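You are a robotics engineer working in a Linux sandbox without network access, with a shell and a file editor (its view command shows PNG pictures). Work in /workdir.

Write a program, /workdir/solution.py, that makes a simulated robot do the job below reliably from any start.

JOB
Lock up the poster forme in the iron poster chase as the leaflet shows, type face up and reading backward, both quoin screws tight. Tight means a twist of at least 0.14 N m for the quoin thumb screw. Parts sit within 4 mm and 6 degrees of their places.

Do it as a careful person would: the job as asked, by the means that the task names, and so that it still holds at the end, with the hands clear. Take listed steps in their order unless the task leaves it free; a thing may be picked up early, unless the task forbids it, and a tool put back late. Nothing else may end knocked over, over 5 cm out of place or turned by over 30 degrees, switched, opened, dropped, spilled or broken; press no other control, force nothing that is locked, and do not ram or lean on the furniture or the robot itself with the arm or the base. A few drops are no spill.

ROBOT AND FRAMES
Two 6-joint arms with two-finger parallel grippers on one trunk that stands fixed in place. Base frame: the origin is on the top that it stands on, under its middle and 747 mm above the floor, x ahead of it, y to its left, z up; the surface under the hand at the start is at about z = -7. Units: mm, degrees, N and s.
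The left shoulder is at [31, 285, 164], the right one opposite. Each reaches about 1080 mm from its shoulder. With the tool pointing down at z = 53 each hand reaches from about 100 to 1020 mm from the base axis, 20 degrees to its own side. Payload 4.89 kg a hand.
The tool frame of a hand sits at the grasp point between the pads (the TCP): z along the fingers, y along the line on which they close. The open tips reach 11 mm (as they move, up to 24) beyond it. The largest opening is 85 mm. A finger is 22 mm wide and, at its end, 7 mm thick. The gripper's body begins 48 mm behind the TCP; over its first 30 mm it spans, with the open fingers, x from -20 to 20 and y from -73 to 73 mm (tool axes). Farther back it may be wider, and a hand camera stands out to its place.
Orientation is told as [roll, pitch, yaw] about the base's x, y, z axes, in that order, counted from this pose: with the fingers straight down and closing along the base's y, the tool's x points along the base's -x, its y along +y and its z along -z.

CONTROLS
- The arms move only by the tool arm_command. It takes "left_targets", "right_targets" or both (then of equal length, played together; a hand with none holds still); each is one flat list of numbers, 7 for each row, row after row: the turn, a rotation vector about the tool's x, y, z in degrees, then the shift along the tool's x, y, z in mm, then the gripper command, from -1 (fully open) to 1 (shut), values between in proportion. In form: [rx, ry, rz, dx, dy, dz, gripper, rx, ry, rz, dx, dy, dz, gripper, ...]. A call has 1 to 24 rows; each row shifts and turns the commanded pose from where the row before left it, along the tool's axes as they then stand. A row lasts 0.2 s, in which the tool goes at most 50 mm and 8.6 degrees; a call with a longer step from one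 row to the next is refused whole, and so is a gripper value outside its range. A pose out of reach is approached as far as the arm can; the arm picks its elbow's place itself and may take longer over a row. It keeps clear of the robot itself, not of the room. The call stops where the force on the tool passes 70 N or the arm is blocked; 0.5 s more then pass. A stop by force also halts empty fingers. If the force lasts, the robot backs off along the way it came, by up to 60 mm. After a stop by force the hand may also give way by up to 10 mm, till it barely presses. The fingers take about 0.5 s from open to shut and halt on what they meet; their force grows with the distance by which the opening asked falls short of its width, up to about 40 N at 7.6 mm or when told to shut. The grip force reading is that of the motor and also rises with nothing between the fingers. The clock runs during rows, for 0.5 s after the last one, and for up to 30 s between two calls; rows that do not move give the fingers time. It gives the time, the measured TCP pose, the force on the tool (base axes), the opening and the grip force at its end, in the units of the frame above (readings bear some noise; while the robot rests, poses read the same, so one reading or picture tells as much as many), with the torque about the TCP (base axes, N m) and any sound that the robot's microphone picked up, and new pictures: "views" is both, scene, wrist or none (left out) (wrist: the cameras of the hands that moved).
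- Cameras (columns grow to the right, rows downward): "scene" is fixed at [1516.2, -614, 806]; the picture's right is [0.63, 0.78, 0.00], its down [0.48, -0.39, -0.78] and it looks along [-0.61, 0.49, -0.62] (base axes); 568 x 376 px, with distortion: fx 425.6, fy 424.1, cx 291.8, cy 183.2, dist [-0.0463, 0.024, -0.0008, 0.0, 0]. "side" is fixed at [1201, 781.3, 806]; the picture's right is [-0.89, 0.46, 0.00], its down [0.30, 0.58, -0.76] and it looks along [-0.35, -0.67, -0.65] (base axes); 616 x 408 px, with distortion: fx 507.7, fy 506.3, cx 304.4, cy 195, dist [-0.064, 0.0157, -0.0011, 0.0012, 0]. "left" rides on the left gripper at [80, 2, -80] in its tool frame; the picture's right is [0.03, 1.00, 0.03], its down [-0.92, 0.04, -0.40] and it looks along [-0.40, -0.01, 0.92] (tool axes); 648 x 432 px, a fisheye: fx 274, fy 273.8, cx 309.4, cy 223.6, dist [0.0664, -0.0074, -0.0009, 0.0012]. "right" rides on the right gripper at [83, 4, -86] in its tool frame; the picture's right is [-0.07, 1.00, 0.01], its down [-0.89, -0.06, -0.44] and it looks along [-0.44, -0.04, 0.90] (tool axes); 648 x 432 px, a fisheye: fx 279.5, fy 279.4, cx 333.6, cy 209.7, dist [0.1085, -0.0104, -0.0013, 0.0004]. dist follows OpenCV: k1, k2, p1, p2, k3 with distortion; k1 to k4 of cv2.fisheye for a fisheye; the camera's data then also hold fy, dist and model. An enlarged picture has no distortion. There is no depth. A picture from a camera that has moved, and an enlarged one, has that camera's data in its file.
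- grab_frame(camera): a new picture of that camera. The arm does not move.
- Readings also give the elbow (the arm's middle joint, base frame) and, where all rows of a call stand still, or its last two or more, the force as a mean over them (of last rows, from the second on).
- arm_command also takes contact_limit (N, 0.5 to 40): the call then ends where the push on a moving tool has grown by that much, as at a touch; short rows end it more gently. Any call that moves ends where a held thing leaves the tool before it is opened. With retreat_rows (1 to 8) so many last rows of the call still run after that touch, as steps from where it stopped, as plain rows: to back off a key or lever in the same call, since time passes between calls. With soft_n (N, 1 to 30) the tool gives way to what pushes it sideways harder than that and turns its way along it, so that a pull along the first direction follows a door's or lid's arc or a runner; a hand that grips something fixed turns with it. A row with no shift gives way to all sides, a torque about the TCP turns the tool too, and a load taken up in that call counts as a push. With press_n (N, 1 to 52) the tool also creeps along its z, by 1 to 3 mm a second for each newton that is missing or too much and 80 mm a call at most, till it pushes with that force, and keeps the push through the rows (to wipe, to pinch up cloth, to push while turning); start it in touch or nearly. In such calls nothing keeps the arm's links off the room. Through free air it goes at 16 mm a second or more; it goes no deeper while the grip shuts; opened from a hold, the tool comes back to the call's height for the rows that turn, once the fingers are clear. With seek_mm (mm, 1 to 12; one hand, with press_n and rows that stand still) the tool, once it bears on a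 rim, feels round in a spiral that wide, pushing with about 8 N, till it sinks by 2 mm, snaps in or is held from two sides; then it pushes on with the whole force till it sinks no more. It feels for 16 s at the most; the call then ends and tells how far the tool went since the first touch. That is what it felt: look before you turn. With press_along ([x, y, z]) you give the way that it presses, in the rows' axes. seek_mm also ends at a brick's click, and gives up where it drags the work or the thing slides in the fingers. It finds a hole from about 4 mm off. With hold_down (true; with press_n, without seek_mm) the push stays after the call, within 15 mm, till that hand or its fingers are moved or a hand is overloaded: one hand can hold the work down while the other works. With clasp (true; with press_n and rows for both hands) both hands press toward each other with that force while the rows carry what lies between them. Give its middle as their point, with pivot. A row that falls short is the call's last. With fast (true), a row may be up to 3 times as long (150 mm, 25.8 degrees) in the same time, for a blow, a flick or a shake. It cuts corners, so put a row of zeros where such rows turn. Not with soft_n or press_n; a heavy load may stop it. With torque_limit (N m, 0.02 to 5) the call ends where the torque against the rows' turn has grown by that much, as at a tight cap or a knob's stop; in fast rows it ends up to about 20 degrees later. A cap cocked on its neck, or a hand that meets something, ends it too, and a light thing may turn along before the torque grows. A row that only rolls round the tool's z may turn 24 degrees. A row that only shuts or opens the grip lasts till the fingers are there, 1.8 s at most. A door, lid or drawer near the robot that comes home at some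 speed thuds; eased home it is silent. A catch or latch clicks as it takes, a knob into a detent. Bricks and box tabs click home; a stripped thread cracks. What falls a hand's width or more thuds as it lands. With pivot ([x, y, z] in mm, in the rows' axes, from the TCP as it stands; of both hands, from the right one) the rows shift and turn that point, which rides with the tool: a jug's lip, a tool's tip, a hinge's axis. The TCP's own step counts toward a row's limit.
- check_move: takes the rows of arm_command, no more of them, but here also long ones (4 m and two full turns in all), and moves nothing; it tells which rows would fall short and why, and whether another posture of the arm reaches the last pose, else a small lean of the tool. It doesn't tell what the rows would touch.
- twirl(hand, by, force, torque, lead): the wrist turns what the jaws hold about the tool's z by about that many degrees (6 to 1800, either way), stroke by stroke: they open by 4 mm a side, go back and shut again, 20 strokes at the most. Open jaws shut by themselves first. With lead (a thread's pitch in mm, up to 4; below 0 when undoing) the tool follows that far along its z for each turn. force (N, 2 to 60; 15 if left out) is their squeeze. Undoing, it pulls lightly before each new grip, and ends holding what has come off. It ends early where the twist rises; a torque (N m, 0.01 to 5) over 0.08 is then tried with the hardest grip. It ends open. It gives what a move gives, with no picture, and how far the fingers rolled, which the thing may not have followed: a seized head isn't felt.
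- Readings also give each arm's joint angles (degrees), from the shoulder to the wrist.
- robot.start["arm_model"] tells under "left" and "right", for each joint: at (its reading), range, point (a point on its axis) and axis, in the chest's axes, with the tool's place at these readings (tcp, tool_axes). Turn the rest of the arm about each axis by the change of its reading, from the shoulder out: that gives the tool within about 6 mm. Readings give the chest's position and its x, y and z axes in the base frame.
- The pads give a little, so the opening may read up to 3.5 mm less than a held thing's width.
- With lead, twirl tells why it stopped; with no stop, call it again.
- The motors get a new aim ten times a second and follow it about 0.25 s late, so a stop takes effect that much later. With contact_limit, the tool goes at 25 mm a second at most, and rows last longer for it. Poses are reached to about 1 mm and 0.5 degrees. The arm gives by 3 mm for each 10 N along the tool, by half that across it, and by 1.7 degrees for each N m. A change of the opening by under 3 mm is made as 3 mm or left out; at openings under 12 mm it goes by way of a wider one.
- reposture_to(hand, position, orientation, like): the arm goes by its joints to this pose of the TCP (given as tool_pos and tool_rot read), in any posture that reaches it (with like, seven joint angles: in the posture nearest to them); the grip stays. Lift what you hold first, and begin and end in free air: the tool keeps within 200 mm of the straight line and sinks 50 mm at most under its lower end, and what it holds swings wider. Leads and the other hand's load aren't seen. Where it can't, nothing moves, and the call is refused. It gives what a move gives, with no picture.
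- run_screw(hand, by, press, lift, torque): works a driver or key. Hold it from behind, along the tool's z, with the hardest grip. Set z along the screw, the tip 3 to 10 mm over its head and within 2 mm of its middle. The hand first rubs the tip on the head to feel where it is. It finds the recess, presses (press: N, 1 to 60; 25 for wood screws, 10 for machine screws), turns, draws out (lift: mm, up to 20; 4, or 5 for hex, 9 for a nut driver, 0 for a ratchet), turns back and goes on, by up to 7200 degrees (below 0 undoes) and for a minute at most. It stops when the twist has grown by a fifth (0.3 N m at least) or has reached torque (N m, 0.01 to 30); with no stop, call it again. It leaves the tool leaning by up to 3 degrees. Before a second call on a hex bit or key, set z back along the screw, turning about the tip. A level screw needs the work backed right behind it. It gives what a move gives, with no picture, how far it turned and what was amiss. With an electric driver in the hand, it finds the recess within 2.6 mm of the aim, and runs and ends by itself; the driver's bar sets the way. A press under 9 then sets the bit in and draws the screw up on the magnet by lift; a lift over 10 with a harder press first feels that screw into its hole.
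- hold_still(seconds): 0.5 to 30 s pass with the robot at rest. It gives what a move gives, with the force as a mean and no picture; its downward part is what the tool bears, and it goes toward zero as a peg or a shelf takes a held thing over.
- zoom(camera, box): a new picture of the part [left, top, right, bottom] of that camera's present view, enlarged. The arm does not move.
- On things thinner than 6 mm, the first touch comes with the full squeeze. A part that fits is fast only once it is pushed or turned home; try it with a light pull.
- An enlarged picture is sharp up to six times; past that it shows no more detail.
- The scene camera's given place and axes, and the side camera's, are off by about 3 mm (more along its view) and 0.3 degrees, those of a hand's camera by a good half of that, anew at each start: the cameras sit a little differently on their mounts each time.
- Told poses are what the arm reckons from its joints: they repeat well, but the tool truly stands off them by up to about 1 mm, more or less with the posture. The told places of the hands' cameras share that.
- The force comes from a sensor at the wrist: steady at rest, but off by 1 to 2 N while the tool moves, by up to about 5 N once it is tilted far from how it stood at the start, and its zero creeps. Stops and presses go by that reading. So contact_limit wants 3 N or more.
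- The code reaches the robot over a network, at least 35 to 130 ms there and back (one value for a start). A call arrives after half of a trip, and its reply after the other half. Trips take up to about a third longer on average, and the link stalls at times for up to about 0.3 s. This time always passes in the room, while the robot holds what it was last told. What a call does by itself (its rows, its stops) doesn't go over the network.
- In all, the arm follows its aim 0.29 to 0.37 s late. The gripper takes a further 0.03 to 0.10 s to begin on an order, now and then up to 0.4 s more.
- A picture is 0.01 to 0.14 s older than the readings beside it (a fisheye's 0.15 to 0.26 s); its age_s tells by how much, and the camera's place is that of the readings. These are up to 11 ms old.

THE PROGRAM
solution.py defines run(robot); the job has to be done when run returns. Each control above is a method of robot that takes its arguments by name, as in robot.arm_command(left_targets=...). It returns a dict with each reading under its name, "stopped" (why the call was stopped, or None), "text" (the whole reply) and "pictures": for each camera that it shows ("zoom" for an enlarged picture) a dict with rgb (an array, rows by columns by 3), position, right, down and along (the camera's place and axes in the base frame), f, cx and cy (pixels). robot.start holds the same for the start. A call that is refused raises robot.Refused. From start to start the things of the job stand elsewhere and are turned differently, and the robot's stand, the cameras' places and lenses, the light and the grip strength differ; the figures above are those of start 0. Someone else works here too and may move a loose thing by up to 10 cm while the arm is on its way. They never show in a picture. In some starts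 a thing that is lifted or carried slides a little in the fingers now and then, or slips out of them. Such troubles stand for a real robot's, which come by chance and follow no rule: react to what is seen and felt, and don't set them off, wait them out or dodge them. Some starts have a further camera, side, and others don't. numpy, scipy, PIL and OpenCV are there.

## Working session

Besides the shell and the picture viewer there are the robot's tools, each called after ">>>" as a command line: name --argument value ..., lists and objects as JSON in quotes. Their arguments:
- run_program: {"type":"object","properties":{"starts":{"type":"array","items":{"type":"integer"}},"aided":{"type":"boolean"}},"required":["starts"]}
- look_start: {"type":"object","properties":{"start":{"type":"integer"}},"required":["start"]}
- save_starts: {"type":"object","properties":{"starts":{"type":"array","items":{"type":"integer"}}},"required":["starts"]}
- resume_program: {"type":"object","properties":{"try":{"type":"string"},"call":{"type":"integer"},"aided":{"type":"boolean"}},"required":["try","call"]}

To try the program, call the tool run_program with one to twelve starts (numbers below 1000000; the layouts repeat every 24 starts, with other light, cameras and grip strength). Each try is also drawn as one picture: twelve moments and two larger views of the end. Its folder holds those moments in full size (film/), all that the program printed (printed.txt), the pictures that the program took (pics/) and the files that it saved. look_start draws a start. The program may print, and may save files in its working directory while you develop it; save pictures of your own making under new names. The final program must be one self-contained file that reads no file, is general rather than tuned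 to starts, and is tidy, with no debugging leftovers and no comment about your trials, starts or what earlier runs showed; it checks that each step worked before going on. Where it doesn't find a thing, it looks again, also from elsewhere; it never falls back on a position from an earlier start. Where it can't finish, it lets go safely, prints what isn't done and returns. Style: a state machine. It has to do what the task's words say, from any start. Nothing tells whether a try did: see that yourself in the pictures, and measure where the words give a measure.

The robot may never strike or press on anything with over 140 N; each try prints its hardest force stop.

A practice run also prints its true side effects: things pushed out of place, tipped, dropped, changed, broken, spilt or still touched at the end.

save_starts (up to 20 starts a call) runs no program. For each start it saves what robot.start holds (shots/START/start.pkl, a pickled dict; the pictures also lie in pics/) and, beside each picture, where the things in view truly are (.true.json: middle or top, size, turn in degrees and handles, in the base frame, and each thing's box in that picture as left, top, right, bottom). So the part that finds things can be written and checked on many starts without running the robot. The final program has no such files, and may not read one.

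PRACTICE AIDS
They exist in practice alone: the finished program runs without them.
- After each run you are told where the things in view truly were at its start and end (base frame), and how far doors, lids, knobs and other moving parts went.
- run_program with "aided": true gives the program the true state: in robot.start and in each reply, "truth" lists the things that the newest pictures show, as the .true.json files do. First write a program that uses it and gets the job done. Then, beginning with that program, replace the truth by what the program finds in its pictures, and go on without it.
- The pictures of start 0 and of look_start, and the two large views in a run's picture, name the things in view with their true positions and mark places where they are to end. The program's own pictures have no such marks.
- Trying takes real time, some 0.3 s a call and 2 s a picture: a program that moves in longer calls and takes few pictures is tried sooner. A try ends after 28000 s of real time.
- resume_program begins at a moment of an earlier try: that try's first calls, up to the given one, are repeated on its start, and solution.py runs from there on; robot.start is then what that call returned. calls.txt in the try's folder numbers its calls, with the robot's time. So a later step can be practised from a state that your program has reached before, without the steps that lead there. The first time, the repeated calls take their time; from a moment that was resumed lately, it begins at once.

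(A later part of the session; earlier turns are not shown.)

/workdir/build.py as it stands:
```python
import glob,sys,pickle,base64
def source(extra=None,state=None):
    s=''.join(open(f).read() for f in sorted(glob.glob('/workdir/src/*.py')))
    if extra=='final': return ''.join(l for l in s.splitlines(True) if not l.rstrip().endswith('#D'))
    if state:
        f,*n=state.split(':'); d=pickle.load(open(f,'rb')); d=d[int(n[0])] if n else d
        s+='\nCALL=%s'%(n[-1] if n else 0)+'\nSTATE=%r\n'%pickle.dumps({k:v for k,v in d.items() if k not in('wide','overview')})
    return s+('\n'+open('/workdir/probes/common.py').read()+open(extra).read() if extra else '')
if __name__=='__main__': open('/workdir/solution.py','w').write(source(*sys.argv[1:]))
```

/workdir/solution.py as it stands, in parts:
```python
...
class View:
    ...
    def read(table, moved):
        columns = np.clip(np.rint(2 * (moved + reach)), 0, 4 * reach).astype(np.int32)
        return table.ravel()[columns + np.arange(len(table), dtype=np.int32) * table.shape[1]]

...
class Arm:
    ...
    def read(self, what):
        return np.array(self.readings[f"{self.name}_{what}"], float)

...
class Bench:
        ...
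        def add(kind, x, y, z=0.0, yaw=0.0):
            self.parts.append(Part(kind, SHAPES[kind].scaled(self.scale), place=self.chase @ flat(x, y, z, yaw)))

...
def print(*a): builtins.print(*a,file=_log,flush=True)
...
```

```bash
cd /workdir && cat src/10_geometry.py src/20_models.py src/30_views.py src/32_search.py
```

```text
"""Lock up the poster forme in the iron chase.

The chase, the standing cards and the loose parts are found by fitting their edges to the cameras' pictures.
The parts then go in as the leaflet lists them: a beech stick, PRINT, the rule, SALE, a beech stick, the side
stick, both quoins and both thumb screws, which are run down and tried by the wrist's torque. Each step is
checked by sight or touch. A part out of reach is raked in, and one that has been moved or has slipped is
looked for again. The state machine is the class Job at the end of the file.
"""
import itertools
from collections import Counter
from contextlib import suppress
from dataclasses import dataclass, replace
from enum import Enum, auto
from functools import cached_property
from operator import itemgetter

import cv2
import numpy as np
from scipy.sparse.csgraph import dijkstra
from scipy.spatial import cKDTree
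from scipy.spatial.distance import cdist
from scipy.spatial.transform import Rotation

# ----------------------------------------------------------------------------
# Frames and boxes. A pose is a 4 x 4 matrix; units are mm and degrees.
# ----------------------------------------------------------------------------
X, Y, Z = np.eye(3)
inverse = np.linalg.inv
first, last = itemgetter(0), itemgetter(-1)


def norm(vectors):
    return np.linalg.norm(vectors, axis=-1)


def unit(vectors):
    return vectors / (norm(vectors)[..., None] + 1e-12)


def wrap(angle, period=360.0):
    return (angle + period / 2) % period - period / 2


def shift(vector):
    pose = np.eye(4)
    pose[:3, 3] = vector
    return pose


def turn(vector):
    pose = np.eye(4)
    pose[:3, :3] = cv2.Rodrigues(np.radians(np.asarray(vector, float)))[0]
    return pose


def flat(x, y, z, yaw=0.0):
    return shift([x, y, z]) @ turn(Z * yaw)


def flats(x, y, z, yaw):
    """Many level poses at once."""
    x, y, z, cos, sin, zero = np.broadcast_arrays(x, y, z, np.cos(np.radians(yaw)), np.sin(np.radians(yaw)), 0)
    entries = [cos, -sin, zero, x, sin, cos, zero, y, zero, zero, zero + 1, z, zero, zero, zero, zero + 1]
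    return np.stack(entries, -1).reshape(*x.shape, 4, 4)


def carry(pose, points):
    return np.asarray(points, float) @ pose[:3, :3].T + pose[:3, 3]


def heading(vector):
    return np.degrees(np.arctan2(vector[..., 1], vector[..., 0]))


def toward(yaw):
    return turn(Z * yaw)[:3, 0]


def turn_between(one, other):
    """The rotation vector from one pose to another, in the first one's axes."""
    return Rotation.from_matrix(one[:3, :3].T @ other[:3, :3]).as_rotvec(degrees=True)


def lattice(*axes):
    return np.stack(np.meshgrid(*axes, indexing="ij"), -1)


@dataclass
class Box:
    pose: np.ndarray
    half: np.ndarray

    @staticmethod
    def between(low, high):
        low, high = np.array(low, float), np.array(high, float)
        return Box(shift((low + high) / 2), np.abs(high - low) / 2)

    @staticmethod
    def standing(length, width, bottom, top):
        return Box.between([-length / 2, -width / 2, bottom], [length / 2, width / 2, top])

    @property
    def top(self):
        return self.pose[2, 3] + np.abs(self.pose[2, :3]) @ self.half

    def at(self, pose):
        return Box(pose @ self.pose, self.half)

    def grown(self, margin):
        return Box(self.pose, np.maximum(self.half + margin, 0.1))

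    def distance(self, points):
        """Signed distance of points from the box."""
        over = np.abs((points - self.pose[:3, 3]) @ self.pose[:3, :3]) - self.half
        return norm(np.maximum(over, 0)) + np.minimum(over.max(-1), 0)

    def meets(self, other):
        if other.distance(self.pose[:3, 3]) > norm(self.half):
            return False
        return bool(other.distance(self.points(5)).min() < 0)

    def hides(self, eye, points):
        """Which points are out of sight of the eye behind the box."""
        local = inverse(self.pose)
        start = carry(local, points)
        ray = carry(local, eye) - start + 1e-9
        one, other = (-self.half + 0.05 - start) / ray, (self.half - 0.05 - start) / ray
        enter, leave = np.minimum(one, other).max(-1), np.maximum(one, other).min(-1)
        return (enter < leave) & (leave > 0) & (enter < 1)

    def points(self, spacing):
        axes = [np.linspace(-h, h, int(np.ceil(2 * h / spacing)) + 1) for h in self.half]
        return carry(self.pose, lattice(*axes).reshape(-1, 3))

    def edges(self):
        corners = self.points(3 * self.half.max())
        return [(corners[i], corners[i | bit]) for bit in (1, 2, 4) for i in range(8) if not i & bit]


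# ----------------------------------------------------------------------------
# Shapes of the things, at their nominal size; z = 0 is where they stand
# ----------------------------------------------------------------------------
class Shape:
    """Solid boxes, and points along the edges that show in a picture.

    The last edges may have `sides`: directions from which alone they show.
    """

    def __init__(self, solids, edges, sides=()):
        self.solids, self.edges = solids, np.array(edges, float)
        self.sides = np.vstack([np.zeros((len(edges) - len(sides), 3)), np.reshape(sides, (-1, 3))])
        weights = np.minimum(norm(self.edges[:, 1] - self.edges[:, 0]), 50)
        ends = np.cumsum(weights)
        along = (np.arange(300) + 0.5) * ends[-1] / 300
        which = np.searchsorted(ends, along)
        spans = self.edges[which, 1] - self.edges[which, 0]
        self.tangents, self.facings = unit(spans), self.sides[which]
        self.points = self.edges[which, 1] - spans * ((ends[which] - along) / weights[which])[:, None]
        self.hull = Box.between(self.edges.min((0, 1)), self.edges.max((0, 1)))
        self.size = 2 * self.hull.half

    def scaled(self, scale):
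        solids = [Box(shift((scale - 1) * box.pose[:3, 3]) @ box.pose, scale * box.half) for box in self.solids]
        return Shape(solids, scale * self.edges, self.sides)

    def at(self, pose):
        return Shape([box.at(pose) for box in self.solids], carry(pose, self.edges), self.sides @ pose[:3, :3].T)

    def upper_half(self):
        return Shape(self.solids, self.edges[self.edges[..., 2].min(1) > self.hull.pose[2, 3] - 1])


def loop(corners):
    return list(zip(corners, np.roll(corners, -1, 0)))


def rectangle(length, width, z, y=0.0):
    return loop(np.array([[-1, -1, 0], [1, -1, 0], [1, 1, 0], [-1, 1, 0]]) * [length / 2, width / 2, 0] + [0, y, z])


def circle(radius, z):
    return loop([radius * toward(angle) + z * Z for angle in range(0, 360, 10)])


def drum(radius, bottom, top):
    return [Box.standing(1.88 * radius, 0.6 * radius, bottom, top).at(turn(Z * yaw)) for yaw in range(0, 180, 36)]


def boxy(*boxes, solids=(), edges=()):
    return Shape([*boxes, *solids], [*(edge for box in boxes for edge in box.edges()), *edges])


BODY, SHOULDER, TYPE_HIGH = 50.0, 20.0, 23.3
WIDTHS = dict(T=29.1, N=33.2, I=16.8, R=31.0, P=30.0, E=33.5, L=32.0, A=39.0, S=35.6)
GLYPHS = dict(
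    T=[[-12.5, 23, -12.5, 14.2, -5.7, 14.2, -5.7, -23, 5.7, -23, 5.7, 14.2, 12.5, 14.2, 12.5, 23]],
    N=[[-14.6, 23, -14.6, -23, -3.1, -23, 2.9, -0.2, 2.9, -23, 14.6, -23, 14.6, 23, 2.4, 23, -3.1, 1.2, -3.1, 23]],
    I=[[-6.4, 23, -6.4, -23, 6.4, -23, 6.4, 23]],
    R=[[13.5, 23, -6.1, 23, -10.1, 21.6, -12.5, 18.5, -13.5, 13.5, -13.4, 6.3, -11.7, 2.8, -8.6, 1.1, -11.6, -0.5,
        -12.8, -3.7, -12.8, -23, -1.9, -23, -1.9, -3.2, -0.2, -2, 2.3, -2, 2.3, -23, 13.5, -23],
       [2.3, 14.6, -1.5, 14.6, -2.7, 13.3, -2.6, 7.7, -1.3, 6.2, 2.3, 6]],
    P=[[13, 23, -2.4, 23, -7.1, 22.1, -10.7, 19.2, -12.9, 13.9, -13, 5.3, -11, -1.5, -6.3, -4.6, 2.5, -5, 2.5, -23,
        13, -23], [2.5, 14.7, -1, 14.4, -2.4, 12, -2.4, 6.4, -1.1, 3.9, 2.5, 3.4]],
    E=[[14.8, 23, -13.9, 23, -13.9, 14.2, 0.2, 14.2, 0.2, 5.2, -13.3, 5.2, -13.3, -3.5, 0.2, -3.5, 0.2, -14.1,
        -14.8, -14.1, -14.8, -23, 14.8, -23]],
    L=[[14, 23, 0.1, 23, 0.1, -15.2, -14, -15.2, -14, -23, 14, -23]],
    A=[[11.1, 23, -11.3, 23, -17.5, -23, -5.1, -23, -4.1, -15.6, 3.8, -15.6, 4.7, -23, 17.5, -23],
       [0, 17.6, 2.9, -8.2, -3.1, -8.2]],
    S=[[0.4, 23.2, -8.2, 21.9, -12.7, 18.9, -14.9, 14.4, -15.4, 9.7, -2.3, 9.7, -2.3, 14, 0.4, 15.1, 3.7, 13.4,
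        2.5, 9.9, -8.6, 2.3, -13.2, -1.3, -15.8, -6.4, -15.6, -13.7, -12.8, -19.3, -7.6, -22.3, -0.1, -23.1,
        8, -21.9, 12.6, -19.4, 15.4, -14.6, 15.8, -5.7, 3.1, -5.7, 2.9, -13.4, 0.2, -15, -3.1, -13.6, -2.8, -8.4,
        -0.5, -5.3, 9.6, 1.7, 13.5, 4.9, 15.7, 9.9, 15.4, 15.2, 12.5, 19.8, 7.6, 22.3]])
LOW, BOSS_RADIUS, BOSS_TOP = 16.0, 7.5, 24.0
HEAD_RADIUS, STEM, SCREW_TOP, FREE_DEPTH, PITCH = 12.4, 13.5, 27.0, 6.9, 1.0
INSIDE, WALL, PLATE, PLATE_THICKNESS = np.array([179.6, 169.3]), 18.0, np.array([249.2, 234.8]), 12.0
CARD_WIDTH, CARD_DEPTH, CARD_SLANT, CARD_LEAN = 420.0, 194.0, 303.5, 30.2
FRAME_HEIGHT, FRAME_BERTH = 115.0, 27.0


def letter(name):
    """A letter's body, with the outline of its relief: the foot of its near walls and the top of its far ones."""
    body, edges, sides = Box.standing(WIDTHS[name], BODY, 0, SHOULDER), [], []
    for index, flat_list in enumerate(GLYPHS[name]):
        outline = np.reshape(flat_list, (-1, 2)).astype(np.float32)
        sense = np.sign(cv2.contourArea(outline, oriented=True)) * (-1 if index else 1)
        for z, side in ((SHOULDER, sense), (TYPE_HIGH, -sense)):
            for one, other in loop(np.insert(outline, 2, z, 1)):
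                edges.append((one, other))
                sides.append(side * np.cross(other - one, Z))
    return Shape([body], [*body.edges(), *edges], sides)


def chase():
    """The chase with its clamps, from the middle of its bed: x to the leaflet's right, y to the head."""
    (a, b), outside = INSIDE / 2, INSIDE + 2 * WALL
    walls = [Box.between([side * a, -b - WALL, 0], [side * (a + WALL), b + WALL, LOW]) for side in (-1, 1)]
    walls += [Box.between([-a, side * b, 0], [a, side * (b + WALL), LOW]) for side in (-1, 1)]
    walls += [Box.between([side * (a + WALL), y - 11, 0], [side * (a + WALL + 16), y + 11, 14])
              for side in (-1, 1) for y in (-60, 60)]
    edges = [*rectangle(*(INSIDE + 0.1), 1.3), *rectangle(*(INSIDE + 0.7), LOW), *rectangle(*(outside - 0.5), LOW),
             *rectangle(*PLATE, 0)]
    return Shape([*walls, Box.standing(*PLATE, -PLATE_THICKNESS, 0)], edges)


def card():
    """A standing card, from the middle of its lower edge; it leans toward x."""
    face = Box.standing(0.5, CARD_WIDTH, 0, CARD_SLANT).at(shift(3.5 * Z) @ turn(Y * CARD_LEAN))
    foot = Box.standing(CARD_DEPTH, CARD_WIDTH, 0, 3.5).at(shift(X * CARD_DEPTH / 2))
    struts = [Box.between([-40, y - 4, 0], [0, y + 4, 200]).at(shift(X * CARD_DEPTH) @ turn(Y * -24))
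              for y in (-126, 126)]
    edges = loop(face.points(1e3)[[0, 1, 3, 2]]) + loop(foot.points(1e3)[[3, 7, 5, 1]])[:3]
    return Shape([face, foot, *struts], edges)


SHAPES = {
    **{name: letter(name) for name in GLYPHS},
    "beech stick": boxy(Box.standing(141.2, 17, 0, LOW)),
    "side stick": boxy(Box.standing(167.3, 16, 0, LOW)),
    "rule": boxy(Box.standing(141.2, 12, 0, SHOULDER), edges=rectangle(141.2, 4, TYPE_HIGH)[1::2]),
    "quoin": boxy(Box.standing(140, 20, 0, LOW), solids=drum(BOSS_RADIUS, LOW, BOSS_TOP),
                  edges=circle(BOSS_RADIUS, BOSS_TOP) + circle(3.35, BOSS_TOP)),
    "screw": Shape([*drum(HEAD_RADIUS, STEM, SCREW_TOP), Box.standing(4, 4, 0, STEM)],
                   circle(HEAD_RADIUS, SCREW_TOP) + circle(HEAD_RADIUS, STEM) + circle(3, 0)
                   + [([x, 0, STEM], [x, 0, SCREW_TOP]) for x in (-HEAD_RADIUS, HEAD_RADIUS)]
                   + [([x, 0, 0], [x, 0, STEM]) for x in (-3, 3)]),
    "block": boxy(Box.standing(91.5, 35.2, 0, 19.5)),
}
CHASE, CARD = chase(), card()

# The turns that lay a thing on each face on which it can rest, upright first
FACES = {
    **{name: [0 * X, 90 * Y, -90 * Y, 90 * X, -90 * X, 180 * Y] for name in GLYPHS},
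    "beech stick": [0 * X], "side stick": [0 * X], "rule": [0 * X, 90 * X], "quoin": [0 * X, 90 * X],
    "screw": [0 * X, 55 * X, 90 * X, 180 * X], "block": [0 * X, 90 * X],
}
ANY_WAY_UP = ("screw", "block")  # the others lie upright unless they have fallen
# The least and the most redness and yellowness of each material
TINTS = {
    "black ink": [(-0.2, -0.2), (0.24, 0.2)], "red ink": [(0.27, -0.25), (2, 0.42)], "wood": [(-0.1, 0.12), (0.55, 1)],
    "beech stick": [(-0.08, 0.03), (0.3, 0.32)], "side stick": [(0.38, -0.2), (2, 0.33)],
    "rule": [(-0.1, 0.22), (0.6, 2)], "quoin": [(-0.4, -0.4), (0.1, 0.07)],
    "screw": [(-0.05, 0.14), (0.62, 2)], "block": [(-0.08, 0.05), (0.35, 0.5)],
}


# ----------------------------------------------------------------------------
# Pictures, and fitting the edges of a shape to them
# ----------------------------------------------------------------------------
class View:
    """A picture with its camera; `screens` are boxes that stand in the way."""

    def __init__(self, picture, screens=()):
        self.picture = picture
        self.rgb = picture["rgb"].astype(np.float32)
        self.size = np.array(self.rgb.shape[1::-1])
        self.told = np.eye(4)
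        self.told[:3] = np.column_stack([picture[key] for key in ("right", "down", "along", "position")])
        self.pose = self.told
        self.arm, self.tool = None, None
        self.screens = list(screens)

    @property
    def eye(self):
        return self.pose[:3, 3]

    def project(self, points):
        lens = self.picture
        x, y, z = np.moveaxis((points - self.eye) @ self.pose[:3, :3], -1, 0)
        if lens.get("model") == "fisheye":
            radius = np.hypot(x, y) + 1e-9
            angle = np.arctan2(radius, z)
            stretch = angle * np.polyval([*lens["dist"][3::-1], 1], angle ** 2) / radius
            x, y = x * stretch, y * stretch
        else:
            x, y = x / np.maximum(z, 1e-3), y / np.maximum(z, 1e-3)
            if "dist" in lens:
                k1, k2, p1, p2 = lens["dist"][:4]
                square = np.minimum(x * x + y * y, 2)
                stretch = 1 + k1 * square + k2 * square ** 2
                x, y = (x * stretch + 2 * p1 * x * y + p2 * (square + 2 * x * x),
                        y * stretch + 2 * p2 * x * y + p1 * (square + 2 * y * y))
        return np.stack([lens["cx"] + lens["f"] * x, lens["cy"] + lens.get("fy", lens["f"]) * y], -1)

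    def frames(self, points, border=3):
        pixels = self.project(points)
        return ((pixels > border) & (pixels < self.size - 1 - border)).all(-1)

    def sees(self, points, screens=()):
        seen = self.frames(points)
        for box in (*self.screens, *screens):
            seen &= ~box.hides(self.eye, points)
        return seen

    def colours(self, pixels):
        grid = np.clip(pixels, -1e4, 1e4).astype(np.float32).reshape(len(pixels), -1, 2)
        found = cv2.remap(self.rgb, grid, None, cv2.INTER_LINEAR, borderMode=cv2.BORDER_REPLICATE)
        return found.reshape(*pixels.shape[:-1], 3)


def edge_profiles(view, pixels, normals, reach):
    """How much of a sharp edge there is at each half pixel along each normal, from 0 to 1."""
    steps = np.arange(-2 * reach - 2, 2 * reach + 3) / 2
    lines = pixels[:, None] + normals[:, None] * steps[:, None]
    along = normals[:, None, ::-1] * [1, -1]
    colour = np.log(sum(view.colours(lines + k * along) for k in (-1, 0, 1)) / 3 + 40)
    change = colour[:, 4:] - colour[:, :-4]
    strength = norm(change - 0.8 * cv2.blur(change, (21, 1)))
    peak = cv2.dilate(strength, np.ones((1, 5), np.uint8)) + 1e-6
    return (strength / peak) ** 2 * peak ** 2 / (peak ** 2 + 0.08 ** 2) * (strength < 1.3 * norm(change))


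def align(views, trace, tangents, spans, spreads=(), coarse=1.0):
    """Find the numbers for which the points `trace(numbers)` lie on the edges of the views.

    The first numbers are searched within their `spans`; further ones are only
    refined, from `coarse` pixels off, and held back by their `spreads`.
    Returns the numbers and each point's support.
    """
    scales = np.array([*spans, *spreads], float)
    numbers = np.zeros(len(scales))

    def pixels_at(values):
        return [view.project(points) for view, points in zip(views, trace(values))]

    pixels = pixels_at(numbers)
    normals = [unit(view.project(points + 0.1 * along) - here)[:, ::-1] * [1, -1]
               for view, points, along, here in zip(views, trace(numbers), tangents, pixels)]
    slopes = np.column_stack([
        ((np.vstack(pixels_at(step)) - np.vstack(pixels)) * np.vstack(normals)).sum(1) / step.sum()
        for step in np.diag(scales / 100)])
    travel = np.abs(slopes[:, :len(spans)]) * spans
    reach = int(min(travel.sum(1).max(), 90) + 6 + 2 * coarse)
    profiles = np.vstack([edge_profiles(view, here, normal, reach)
                          for view, here, normal in zip(views, pixels, normals) if len(here)])
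    offsets = np.arange(-2 * reach, 2 * reach + 1) / 2

    def read(table, moved):
        columns = np.clip(np.rint(2 * (moved + reach)), 0, 4 * reach).astype(np.int32)
        return table.ravel()[columns + np.arange(len(table), dtype=np.int32) * table.shape[1]]

    if len(spans):
        counts = np.clip(np.ceil(travel.max(0) / 1.5), 1, 10).astype(int)
        coarse = max(coarse, 0.5 * (travel.max(0) / counts).max())
        trials = lattice(*[np.linspace(-s, s, 2 * n + 1) for s, n in zip(spans, counts)])
        trials = trials.reshape(-1, len(spans)).astype(np.float32)
        widened = cv2.dilate(profiles, np.ones((1, 2 * int(1.5 * coarse) + 1), np.uint8))
        widened = cv2.GaussianBlur(widened, (0, 1), coarse)
        some = slice(None, None, max(1, len(profiles) // 150))
        moved = trials @ slopes[some, :len(spans)].T.astype(np.float32)
        numbers[:len(spans)] = trials[read(widened[some], moved).sum(1).argmax()]
    for blur in np.geomspace(coarse, 0.7, 14):
        pull = profiles * np.exp(-0.5 * ((offsets - (slopes @ numbers)[:, None]) / blur) ** 2)
        mass = pull.sum(1) + 1e-9
        weighted = slopes.T * (mass / (mass + 1))
        numbers = np.linalg.solve(weighted @ slopes + np.diag(1 / scales ** 2), weighted @ (pull @ offsets / mass))
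    return numbers, read(cv2.dilate(profiles, np.ones((1, 3), np.uint8)), slopes @ numbers)


def fit(views, shape, pose, spans, screens=(), **spreads):
    """Move the shape onto its edges in the views.

    `spans` tells how far to search for each of x, y, z, rx, ry, rz (the
    shape's own axes) and scale; those named as `spreads` only follow along.
    Returns the pose, the scale and the share of the edges in sight that the
    pictures bear out, which is 0 if too few are in sight.
    """
    solids = [box.at(pose) for box in shape.solids]
    points, facings = carry(pose, shape.points), shape.facings @ pose[:3, :3].T
    seen = [view.sees(points, [*solids, *screens]) & ((facings * (view.eye - points)).sum(1) >= 0) for view in views]
    if np.sum(seen) < 30:
        return pose, 1.0, 0.0

    def placed(numbers):
        named = dict(zip([*spans, *spreads], numbers))
        x, y, z, rx, ry, rz, scale = (named.get(key, 0.0) for key in ("x", "y", "z", "rx", "ry", "rz", "scale"))
        return pose @ shift([x, y, z]) @ turn([rx, ry, rz]), 1 + scale

    def trace(numbers):
        moved, scale = placed(numbers)
        return [carry(moved, scale * shape.points[mask]) for mask in seen]

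    tangents = [shape.tangents[mask] @ pose[:3, :3].T for mask in seen]
    numbers, support = align(views, trace, tangents, list(spans.values()), spreads.values())
    return *placed(numbers), support.sum() / (len(support) + 10)


class Chart:
    """The edges that some views show in a patch of the room, as seen from above."""
    BINS = 12

    def __init__(self, views, low, high, step):
        self.views, self.low, self.step = views, np.array(low[:2], float), step
        self.cells = ((np.array(high[:2]) - self.low) // step).astype(int)
        self.levels = {}

    def points(self, z, split=1):
        grid = lattice(*[np.arange(split * count) / split for count in self.cells])
        return np.insert(self.low + self.step * grid, 2, z, -1)

    def blank(self, table, corners):
        cells = np.int32(np.rint((corners[:, :2] - self.low) / self.step))
        cv2.fillConvexPoly(table, cv2.convexHull(cells[:, ::-1]), 0)

    def outside(self, boxes):
        free = np.ones(self.cells, np.uint8)
        for box in boxes:
            self.blank(free, box.points(1e4))
        return free

    def edges(self, z):
        """For each direction, how clear an edge there is in each cell at this height, from 0 to 100."""
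        if z not in self.levels:
            fine = self.points(z, 2)
            total, weight = np.full((self.BINS, *self.cells), 0.002, np.float32), np.full(self.cells, 0.01)
            for view in self.views:
                seen = view.sees(fine[::2, ::2])
                if seen.any():
                    j, i, columns, rows = cv2.boundingRect(seen.astype(np.uint8))
                    image = view.colours(view.project(fine[2 * i:2 * (i + rows), 2 * j:2 * (j + columns)]))
                    total[:, i:i + rows, j:j + columns] += self.respond(image) * seen[i:i + rows, j:j + columns]
                    weight += seen
            self.levels[z] = (100 * total / weight).astype(np.int16)
        return self.levels[z]

    def respond(self, image):
        image = cv2.GaussianBlur(np.log(image + 40), (0, 0), 0.7)
        dx, dy = np.gradient(image, axis=(0, 1))
        xx, xy, yy = (np.einsum("ijk,ijk->ij", a, b) for a, b in ((dx, dx), (dx, dy), (dy, dy)))
        sharp = cv2.morphologyEx(np.sqrt(xx + yy), cv2.MORPH_TOPHAT, np.ones((7, 7), np.uint8))
        peak = cv2.dilate(sharp, np.ones((3, 3), np.uint8))
        clear = sharp * peak / (peak ** 2 + 0.03 ** 2)
        maps = []
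        for cos, sin, _ in (toward(yaw).tolist() for yaw in np.arange(self.BINS) * 180 / self.BINS):
            share = (sin * sin * xx - 2 * sin * cos * xy + cos * cos * yy) / (xx + yy + 1e-9)
            near = cv2.dilate(clear * cv2.pow(share, 8), np.ones((3, 3), np.uint8))[::2, ::2]
            maps.append(near - 0.7 * cv2.blur(near, (15, 15)))
        return np.array(maps)

    def search(self, shape, z, count, period=360, allowed=True):
        """The likeliest poses of a shape that stands at this height."""
        level = np.flatnonzero(np.abs(shape.tangents[:, 2]) < 0.75)[::3]
        points, directions = shape.points[level], heading(shape.tangents[level])
        rim = int(norm(points[:, :2]).max() / self.step) + 2
        heights = z + 4 * np.rint(points[:, 2] / 4)
        tables = {height: np.pad(self.edges(height), ((0, 0), (rim, rim), (rim, rim))) for height in set(heights)}
        best, yaws = np.zeros(self.cells, np.int16), np.zeros(self.cells, np.float32)
        for yaw in np.linspace(0, period, int(period * rim / 100) + 1, endpoint=False):
            cells = np.rint(carry(turn(Z * yaw), points)[:, :2] / self.step).astype(int) + rim
            bins = np.rint((directions + yaw) * self.BINS / 180).astype(int) % self.BINS
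            score = np.zeros(self.cells, np.int16)
            for (i, j), height, which in zip(cells, heights, bins):
                score += tables[height][which, i:i + self.cells[0], j:j + self.cells[1]]
            yaws[score > best] = yaw
            best = np.maximum(best, score)
        best *= allowed
        poses = []
        while len(poses) < count and best.any():
            i, j = np.unravel_index(best.argmax(), best.shape)
            poses.append(flat(*(self.low + self.step * np.array([i, j])), z, yaws[i, j]))
            self.blank(best, carry(poses[-1], np.clip(shape.hull.points(1e4), [-70, -15, 0], [70, 15, 0])))
            cv2.circle(best, (int(j), int(i)), 4, 0, -1)
        return poses
```

```bash
cd /workdir && cat src/80_job.py
```

```text
# ----------------------------------------------------------------------------
# The job, as a state machine
# ----------------------------------------------------------------------------
HALFWAY = 7
PATIENCE, TOLL = 18.0, 0.08  # for each step of the leaflet, and what each state takes of it


class State(Enum):
    GET_BEARINGS = auto()
    LOOK_BACK = auto()
    MEASURE_CHASE = auto()
    SURVEY = auto()
    CHOOSE = auto()
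    SEARCH = auto()
    RAKE = auto()
    PLAN = auto()
    FETCH = auto()
    DELIVER = auto()
    PUSH = auto()
    LOOSEN = auto()
    TIGHTEN = auto()
    INSPECT = auto()
    RECOVER = auto()
    LEAVE = auto()
    END = auto()


class Job:
    """Each state is the method of its name, which returns the next state."""

    def __init__(self, robot):
        self.bench = Bench()
        self.rig = Rig(robot, self.bench)
        self.planner = Planner(self.rig)
        self.raking = Raking(self.planner)
        self.hands = Hands(self.planner)
        self.wide, self.searched = [], []
        self.part, self.move = None, None
        self.inspected = None
        self.margin = 8.0
        self.raking_from = 1  # the step from which parts are brought into reach ahead of their turn
        self.spent, self.plans, self.pushes, self.stuck = Counter(), Counter(), Counter(), Counter()

    def run(self, state=State.GET_BEARINGS):
        while state is not State.END:
            self.spent[self.bench.step] += TOLL
            if self.spent[self.bench.step] > PATIENCE:
                state = State.LEAVE
            note(self,state)#D
            try:
                state = getattr(self, state.name.lower())()
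            except Setback as setback:
                print(f"Setback: {setback}.")
                self.spent[self.bench.step] += setback.weight
                state = State.RECOVER

    @property
    def busy_arm(self):
        return next((arm for arm in self.rig.arms if arm.held), None)

    def get_bearings(self):
        """Find the chase and the cards from afar, with the hands raised."""
        bench, rig = self.bench, self.rig
        for arm in rig.arms:
            arm.slide(Z * max(430 - arm.pose[2, 3], 30), 40)
        afar = [View(rig.arms[0].call("grab_frame", camera=name)["pictures"][name]) for name in rig.fixed]
        self.wide += [*afar, *(rig.look_around(arm) for arm in rig.arms)]
        sights = [find_chase(view, (100, -800), (1200, 800), 7, 5) for view in self.wide[-2 - len(afar):]]
        bench.chase, bench.scale, support = max(sights, key=last)
        print('chase',f([s[2] for s in sights],2))#D
        if support < 0.7:
            raise Setback("the chase is not in sight")
        bench.cards = find_cards(self.wide, bench.chase, bench.top)
        if len(bench.cards) < 2 and self.spent[bench.step] < 2:
            raise Setback("a card may be out of sight")
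        return State.LOOK_BACK

    def look_back(self):
        """See what stands by each shoulder, and have the arm wait where it is clear of that."""
        bench, rig = self.bench, self.rig
        for arm in rig.arms:
            rig.drive(arm, LOOKING_BACK)
            tops = find_frames(rig.look_around(arm), arm.linkage.shoulder, bench.top + bench.scale * FRAME_HEIGHT)
            arm.linkage.beside = np.insert(tops, 3, FRAME_BERTH, 1)
            postures = np.array([[swing, *PARKED[1:]] for swing in np.arange(PARKED[0], LOOKING_BACK[0] + 1)])
            arm.parked = postures[np.minimum(rig.space(arm).arm_room(postures), 20).argmax()]
            print('beside',arm.name,len(tops),arm.parked[0])#D
        return State.MEASURE_CHASE

    def feel_bed(self, arm):
        """The height of the chase's bed by this arm's readings, or None if it can't get there."""
        spots = lattice((-55, -20, 20, 55), (-50, -10, 30), range(0, 360, 30)).reshape(-1, 3)
        poses = self.bench.chase @ flats(*spots.T[:2], tip_reach(0), spots[:, 2]) @ DOWN
        space = self.rig.space(arm)
        rooms = np.min([space.arm_room(arm.linkage.postures(shift(Z * z) @ poses), 0) for z in (-5, 45)], 0)
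        if rooms.max() < 4:
            return None
        effort = norm((arm.linkage.postures(poses) - arm.posture) * EFFORT)
        arm.asked = 0.0
        self.rig.go(arm, shift(Z * 45) @ poses[np.argmax(np.minimum(rooms, 25) - effort / 100)])
        arm.slide(Z * -20)
        if not arm.feel(Z * -50, 3):
            raise Setback("the chase's bed was not felt")
        arm.slide(Z * 3)
        arm.feel(Z * -8, 3, 0.7)
        height = arm.pose[2, 3] - tip_reach(0)
        print('bed',arm.name,round(height,2),arm.force,round(self.bench.chase[2,3],1))#D
        arm.slide(Z * 50)
        arm.asked = WIDE
        return height

    def measure_chase(self):
        """Look at the empty chase from all sides and touch it; that also sets the hands' cameras right."""
        bench, views, heights = self.bench, [], {}
        for arm in self.rig.arms:
            own = []
            for distance in (290, 210, 210, 210):
                own += filter(None, [self.rig.visit(bench.chase[:3, 3], 150, distance, [arm], own, all_round=True)])
            if own and not views:
                spans = dict(x=14, y=14, z=12, rz=2)
                bench.chase = fit(own, CHASE.scaled(bench.scale), bench.chase, spans)[0]
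            height = self.feel_bed(arm) if own else None
            if height is not None:
                heights[arm] = height
            views += own
        if not heights:
            raise Setback("the chase is out of reach")
        bench.chase[2, 3] = next(iter(heights.values()))
        offsets = {arm: Z * (heights.get(arm, bench.chase[2, 3]) - bench.chase[2, 3]) for arm in self.rig.arms}
        bench.chase, bench.scale, support, hands = calibrate(views, bench.chase, bench.scale, offsets)
        print('calibrated',round(support,2),round(bench.scale,3),[h[1].round(1) for h in hands.values()])#D
        if support < 0.7:
            raise Setback("the chase was not seen well")
        for arm, (correction, offset) in hands.items():
            arm.correction, arm.offset = correction, offset
        exact = [view for view in self.wide if view.arm]
        for view in exact:
            view.arm.correct(view)
        bench.cards = max(find_cards(self.wide, bench.chase, bench.top, exact), bench.cards, key=len)
        bench.lay_out()
        return State.SURVEY

    def survey(self):
        """Find all the loose parts from above; those that seem toppled are left for a closer look."""
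        bench, views = self.bench, []
        for spot in ((400, -60), (0, -150), (-400, -40)):
            views += filter(None, [self.rig.visit(carry(bench.chase, [*spot, 0]), 270, 420)])
        corners = Box.between([-700, -420, 0], [700, 330, 0]).at(bench.chase).points(1e4)
        identify(Chart(views, corners.min(0), corners.max(0), 2), bench.parts, bench.top, bench.low(), ANY_WAY_UP)
        pickle.dump([pack(v) for v in views],open('survey.pkl','wb')); print('missing',[p.kind for p in bench.parts if p.pose is None])#D
        bench.note_extent()
        for part in bench.loose():
            if part.pose[2, 2] < 0.9:
                part.forget()
        return State.CHOOSE

    def choose(self):
        """Decide what the first step of the leaflet that is still open needs."""
        bench = self.bench
        self.part = next((part for part in bench.steps if part.pose is None), None)
        if self.part:
            return State.SEARCH
        if self.busy_arm:
            return State.RAKE
        locks = {quoin: (stick, screw) for stick, quoin, screw in bench.locks()}
        for quoin, (_, screw) in locks.items():
            screw.place[:2, 3] = (quoin.pose if quoin.near_place(15, 6) else quoin.place)[:2, 3]
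        for bench.step, self.part in enumerate(bench.steps):
            part = self.part
            stick, screw = locks.get(part, (None, None))
            slack = 6 if part.kind == "screw" else 3.3 if part.home or part in map(first, locks.values()) else 2.5
            if part.near_place(slack + self.leniency(part), 3 + self.leniency(part)):
                continue
            if screw and screw.near_place(6, 3) and part.near_place(15, 6):
                screw.home = False
                continue
            if part.kind in ("quoin", "screw") and self.inspected != part.kind:
                return State.INSPECT
            if stick and not stick.home:
                self.part = stick
                return State.PUSH
            if part.kind not in ("quoin", "screw") and part.near_place(WITHIN_A_PUSH, 8 + 6 * (part.kind in GLYPHS)):
                return State.PUSH
            return State.RAKE if self.wanted_nearer() else State.PLAN
        self.part = next((screw for _, screw in locks.values() if not screw.home), None)
        if self.part:
            return State.TIGHTEN
        return State.LEAVE if self.inspected == "all" else State.INSPECT

    def leniency(self, part):
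        """What several pushes have not taken up is left for the quoins to close."""
        return np.interp(self.pushes[part], (2, 7), (0, 3))

    def wanted_nearer(self):
        """The parts out of reach that are needed now or in this half of the forme."""
        bench = self.bench
        needed = bench.steps[bench.step:HALFWAY if bench.step < HALFWAY else None]
        needed = needed if bench.step >= self.raking_from else needed[:1]
        far = [part for part in bench.loose() if not (bench.in_chase(part.middle) or self.planner.in_reach(part))]
        lacking = Counter(part.kind for part in needed) - Counter(part.kind for part in bench.loose(far))
        return [part for part in far if part.kind in lacking]

    def search(self):
        """Look for a lost part: round the spot where it was last seen, then with empty hands all over the bench."""
        bench, part = self.bench, self.part
        spots = [carry(bench.chase, [x, y, 0]) for x in (0, -240, -480, 240, 480) for y in (-200, 70 * bool(x))]
        if part.last_seen is not None:
            spots = sorted([part.last_seen, *spots], key=lambda spot: norm(spot - part.last_seen))
        for index, spot in enumerate(spots):
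            if index > 2 and self.busy_arm:
                return self.free_hand(self.busy_arm)
            centre, views = np.array([*spot[:2], bench.top]), []
            for _ in range(2):
                views += filter(None, [self.rig.visit(centre, 190, 290, shun=[*views, *self.searched])])
            self.searched += views
            if views:
                bench.take_stock(views, centre, [arm.held for arm in self.rig.arms])
            if part.pose is not None:
                self.searched, part.unproven = [], True
                print('  found',f([*part.pose[:3,3],heading(part.pose[:,0])],0),f(part.pose[2,2],2))#D
                return State.CHOOSE
        part.mirages = ()
        raise Setback(f"the {part.name} was not found", 7)

    def rake(self):
        """Bring parts into reach, one stroke at a time; get a rake if the fingers won't do."""
        arm, wanted = self.busy_arm, self.wanted_nearer()
        if arm:
            far = [part for part in self.bench.loose([arm.held, *wanted]) if not self.planner.in_reach(part)]
            for part in (*wanted, *far):
                strokes = (self.raking.stroke(arm, part, arm.held, arm.hold, self.margin - less) for less in (0, 2))
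                stroke = next(filter(None, strokes), None)
                if stroke and (part in wanted or stroke.gain > 35):
                    return self.sweep(stroke)
            return self.free_hand(arm)
        nudges = [stroke for part in wanted for stroke in self.raking.nudges(part)]
        for stroke in nudges:
            if self.planner.in_reach(stroke.part, stroke.end):
                return self.sweep(stroke)
        self.margin = 8.0
        self.move = next(filter(None, (self.raking.next_move(part, self.margin, 14) for part in wanted)), None)
        if self.move:
            return State.FETCH
        if self.bench.step < len(self.bench.steps) - 6 and all(part.kind != self.part.kind for part in wanted):
            self.raking_from = self.bench.step + 1
            return State.CHOOSE
        self.move = next(filter(None, self.last_resorts(wanted)), None)
        if self.move:
            return State.FETCH
        if not nudges:
            raise Setback(f"the {wanted[0].name} is out of reach", 7)
        return self.sweep(nudges[0])

    def last_resorts(self, wanted):
        """Moves for parts that no rake brings in easily: to make room round them, and to do with less of it."""
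        planner, raking = self.planner, self.raking
        planner.margin = MARGIN
        yield from map(planner.clear_away, wanted)
        yield from map(planner.make_room, wanted)
        far = [other for part in wanted for other in self.bench.crowding(part)
               if other not in wanted and not planner.in_reach(other)]
        self.margin = 3.0
        yield from (raking.next_move(part, self.margin, 14) for part in (*wanted, *far))
        planner.margin = LEAST_MARGIN
        yield from map(planner.clear_away, wanted)
        yield from (raking.next_move(part, self.margin, 0) for part in wanted)

    def sweep(self, stroke):
        self.hands.sweep(stroke)
        self.raking.idle.clear()
        return State.CHOOSE

    def free_hand(self, arm):
        self.move = self.planner.lay_down(arm)
        if self.move is None:
            raise Setback(f"there is nowhere to put the {arm.held.name} down")
        return State.DELIVER

    def plan(self):
        """Find the next move of the part, or of its twin if that is easier; failing that, make room round it."""
        part, others = self.part, self.bench.loose([self.part])
        self.plans[part] += 1
        self.planner.margin = np.interp(self.plans[part], (3, 5), (MARGIN, LEAST_MARGIN))
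        for stray in (other for other in others if self.bench.plate.distance(other.middle) < -3):
            self.move = self.planner.clear_away(stray)
            if self.move:
                return State.FETCH
            if self.bench.in_chase(stray.middle) and self.stuck[stray] < 5:
                self.part = stray
                return State.LOOSEN
        self.move = self.planner.next_move(part)
        if self.move is None and self.bench.in_chase(part.middle):
            return State.LOOSEN
        for twin in (other for other in others if other.kind == part.kind and not self.bench.in_chase(part.middle)):
            part.pose, twin.pose = twin.pose, part.pose
            move = self.planner.next_move(part)
            if move and (self.move is None or move.cost < self.move.cost):
                self.move = move
            else:
                part.pose, twin.pose = twin.pose, part.pose
        if self.move is None or (self.plans[part] > 3 and self.move.cost > 2 * DETOUR):
            self.move = self.planner.make_room(part) or self.move
        if self.move:
            return State.FETCH
        self.planner.reached[part.kind, part.pose.tobytes()] = bool(self.planner.failed)
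        self.planner.failed.clear()
        raise Setback(f"no hand can take the {part.name}")

    def fetch(self):
        print(' ',self.move.part.kind,self.move.arm.name,f([self.move.cost,self.move.grasp.cost],0),'in' if self.move.setting else 'rake' if self.move.goal is None else 'stage')#D
        tool = self.move.part.pose @ self.move.grasp.pose
        try:
            self.hands.pick(self.move.arm, self.move.part, self.move.grasp)
        except Setback:
            self.planner.failed.append(tool)
            raise
        self.planner.failed.clear()
        self.pushes[self.move.part] = 0
        return State.DELIVER

    def deliver(self):
        if self.move.goal is None:
            return State.CHOOSE
        if self.move.onward:
            self.hands.hand_over(self.move)
            self.move = self.move.onward
            return State.DELIVER
        if not self.move.setting:
            self.hands.put_aside(self.move)
        elif self.move.part.kind == "screw":
            self.hands.seat(self.move)
        else:
            self.hands.put_in(self.move)
        return State.CHOOSE

    def push(self):
        """Push the part across its row or along it; the side stick leaves the foot quoin some room at first."""
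        part, ((_, foot_quoin, _), (side_stick, _, _)) = self.part, self.bench.locks()
        x, y, _ = carry(inverse(part.place), part.pose[:3, 3])
        along = abs(x) > max(1.5 + self.leniency(part), -y)
        self.pushes[part] += 1
        way = -np.sign(x) * part.place[:3, 0] if along else part.place[:3, 1]
        short = (0.1 if along else 0 if foot_quoin.near_place(4, 6) else 2.3) * (part is side_stick)
        offer = self.planner.push(part, way)
        if offer:
            self.hands.push(part, way, short, *offer)
            part.home &= not along
        elif part.near_place(3.3, 3):
            part.home = True
        else:
            offer = self.planner.drag(part, way)
            if offer is None:
                return State.PLAN
            self.hands.drag(part, *offer)
            self.hands.look_at(offer[0], part)
        return State.CHOOSE

    def loosen(self):
        """Draw a part that is stuck in the chase clear, unless a second look at it comes first."""
        part = self.part
        self.stuck[part] += 1
        attempt = self.stuck[part] - 1 - (part.pose[2, 2] > 0.9)
        offer = self.planner.drag_clear(part, attempt) if attempt >= 0 else None
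        if offer:
            self.hands.drag(part, *offer)
        part.forget()
        raise Setback(f"the {part.name} is hard to take where it lies", 0.7)

    def tighten(self):
        self.hands.tighten(self.part, next(quoin for _, quoin, screw in self.bench.locks() if screw is self.part))
        self.inspected = None
        return State.CHOOSE

    def inspect(self):
        """Check all that lies in the chase."""
        bench, views = self.bench, []
        for _ in range(2):
            views += filter(None, [self.rig.visit(bench.chase[:3, 3], 120, 200, shun=views)])
        bench.check_forme(views)
        self.inspected = self.part.kind if self.part else "all"
        return State.CHOOSE

    def recover(self):
        """Lift the hands clear, put down what they hold, and look the forme over if the trouble was there."""
        for arm in self.rig.arms:
            if not arm.held and arm.asked < arm.opening - 3:
                arm.grip(arm.opening + 6)
            if arm.pose[2, 3] < self.bench.top + 75:
                arm.slide(Z * HOVER)
        if not self.bench.parts:
            return State.GET_BEARINGS
        if not self.bench.lying():
            return State.SURVEY
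        self.inspected = None
        if self.busy_arm:
            return self.free_hand(self.busy_arm)
        in_forme = self.part in self.bench.lying() and self.bench.in_chase(self.part.middle)
        return State.INSPECT if in_forme else State.CHOOSE

    def leave(self):
        """Let go, take the hands away, and tell what is not done."""
        for arm in sorted(self.rig.arms, key=lambda one: one.pose[2, 3]):
            with suppress(Setback):
                if arm.held:
                    arm.feel(Z * (self.bench.top - arm.pose[2, 3]), 3, 4)
                    self.hands.let_go(arm, 12)
                elif arm.asked < arm.opening - 3:
                    arm.grip(arm.opening + 6)
                arm.slide(Z * HOVER)
                self.rig.go(arm, arm.linkage.poses(arm.parked)[0], WIDE)
        undone = [f"the {part.name} is not in its place" for part in self.bench.steps if not part.near_place(4, 6)]
        undone += ["a screw is not tight" for part in self.bench.steps if part.kind == "screw" and not part.home]
        if not self.bench.steps:
            undone = ["the chase was not found"]
        print(f"Not done: {'; '.join(undone)}." if undone else "The forme is locked up.")
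        say(f"Not done: {undone[0]}" if undone else "locked", {k:round(v) for k,v in self.spent.items() if v>2})#D
        return State.END


def run(robot):
    Job(robot).run()
```

```bash
cd /workdir && rm -rf /tmp/src_051 && cp -r src /tmp/src_051 && python build.py final && wc solution.py && awk 'length>120' solution.py | wc -l && python -c "import ast;ast.parse(open('solution.py').read())" && (python -m pyflakes solution.py 2>&1 | head) ; grep -n "print(\|pickle\|open(\|#D\|trial\|start [0-9]" solution.py; python - <<'E'
import ast,re
s=open('/workdir/solution.py').read(); t=ast.parse(s)
names=set()
for n in ast.walk(t):
    if isinstance(n,(ast.FunctionDef,ast.ClassDef)): names.add(n.name)
for n in t.body:
    if isinstance(n,ast.Assign):
        for m in ast.walk(n):
            if isinstance(m,ast.Name) and isinstance(m.ctx,ast.Store): names.add(m.id)
    if isinstance(n,(ast.Import,ast.ImportFrom)):
        for a in n.names: names.add((a.asname or a.name))
print([n for n in names if len(re.findall(r'\b'+n+r'\b',s))<2])
import builtins
defined=set(dir(builtins))|names
for n in ast.walk(t):
    if isinstance(n,ast.Name) and isinstance(n.ctx,ast.Store): defined.add(n.id)
    if isinstance(n,ast.arg): defined.add(n.arg)
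    if isinstance(n,ast.ExceptHandler) and n.name: defined.add(n.name)
print({n.id for n in ast.walk(t) if isinstance(n,ast.Name) and n.id not in defined})
E
```

```text
  2807  17805 144886 solution.py
0
python3.13: No module named pyflakes
384:        trials = lattice(*[np.linspace(-s, s, 2 * n + 1) for s, n in zip(spans, counts)])
385:        trials = trials.reshape(-1, len(spans)).astype(np.float32)
389:        moved = trials @ slopes[some, :len(spans)].T.astype(np.float32)
390:        numbers[:len(spans)] = trials[read(widened[some], moved).sum(1).argmax()]
2447:                print(f"Setback: {setback}.")
2802:        print(f"Not done: {'; '.join(undone)}." if undone else "The forme is locked up.")
['recover', 'fetch', 'get_bearings', '__getitem__', 'survey', 'inspect', 'measure_chase', 'plan', 'choose', 'loosen', 'look_back', 'deliver']
set()
```

```bash
cd /workdir && sed -i 's/\btrials\b/guesses/g' src/30_views.py && grep -n "guesses" src/*.py && python build.py probes/full.py && tail -5 solution.py | cut -c1-200
```

```text
src/30_views.py:99:        guesses = lattice(*[np.linspace(-s, s, 2 * n + 1) for s, n in zip(spans, counts)])
src/30_views.py:100:        guesses = guesses.reshape(-1, len(spans)).astype(np.float32)
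src/30_views.py:104:        moved = guesses @ slopes[some, :len(spans)].T.astype(np.float32)
src/30_views.py:105:        numbers[:len(spans)] = guesses[read(widened[some], moved).sum(1).argmax()]
src/34_fixtures.py:9:    def best_fit(guesses):
src/34_fixtures.py:11:        fits = [(scale, *fit([view], CHASE.scaled(scale), pose, spans)) for pose, scale in guesses]
src/34_fixtures.py:16:    guesses = [(pose, scale) for scale in SCALES for pose in chart.search(CHASE.scaled(scale), z, 2, 180)]
src/34_fixtures.py:17:    found, size, _ = best_fit(guesses)
src/48_bench.py:117:        guesses = [(0, 8), (0, 15)]
src/48_bench.py:119:            guesses += [(lengthwise, 12) for lengthwise in range(-96, 97, 24) if lengthwise]
src/48_bench.py:120:        for lengthwise, wider in guesses:
src/70_skills.py:55:        guesses = [(play, bonus, arm.pose @ pads) for play, bonus in ((1, 0.08), (3, 0), (7, 0))]
src/70_skills.py:57:            guesses += [(7, -0.05, arm.pose @ pads @ turn(Y * pitch)) for pitch in (-16, 16)]
src/70_skills.py:59:            guesses += [(7, -0.03, shift(Z * -14) @ arm.pose @ pads)]
src/70_skills.py:60:        for play, bonus, moved in guesses:
Arm.call=_counted
def main(robot):
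    job=Job(robot)
    if 'STATE' in globals(): restore(job,pickle.loads(STATE)); job.run(State.CHOOSE)
    else: job.run()
```

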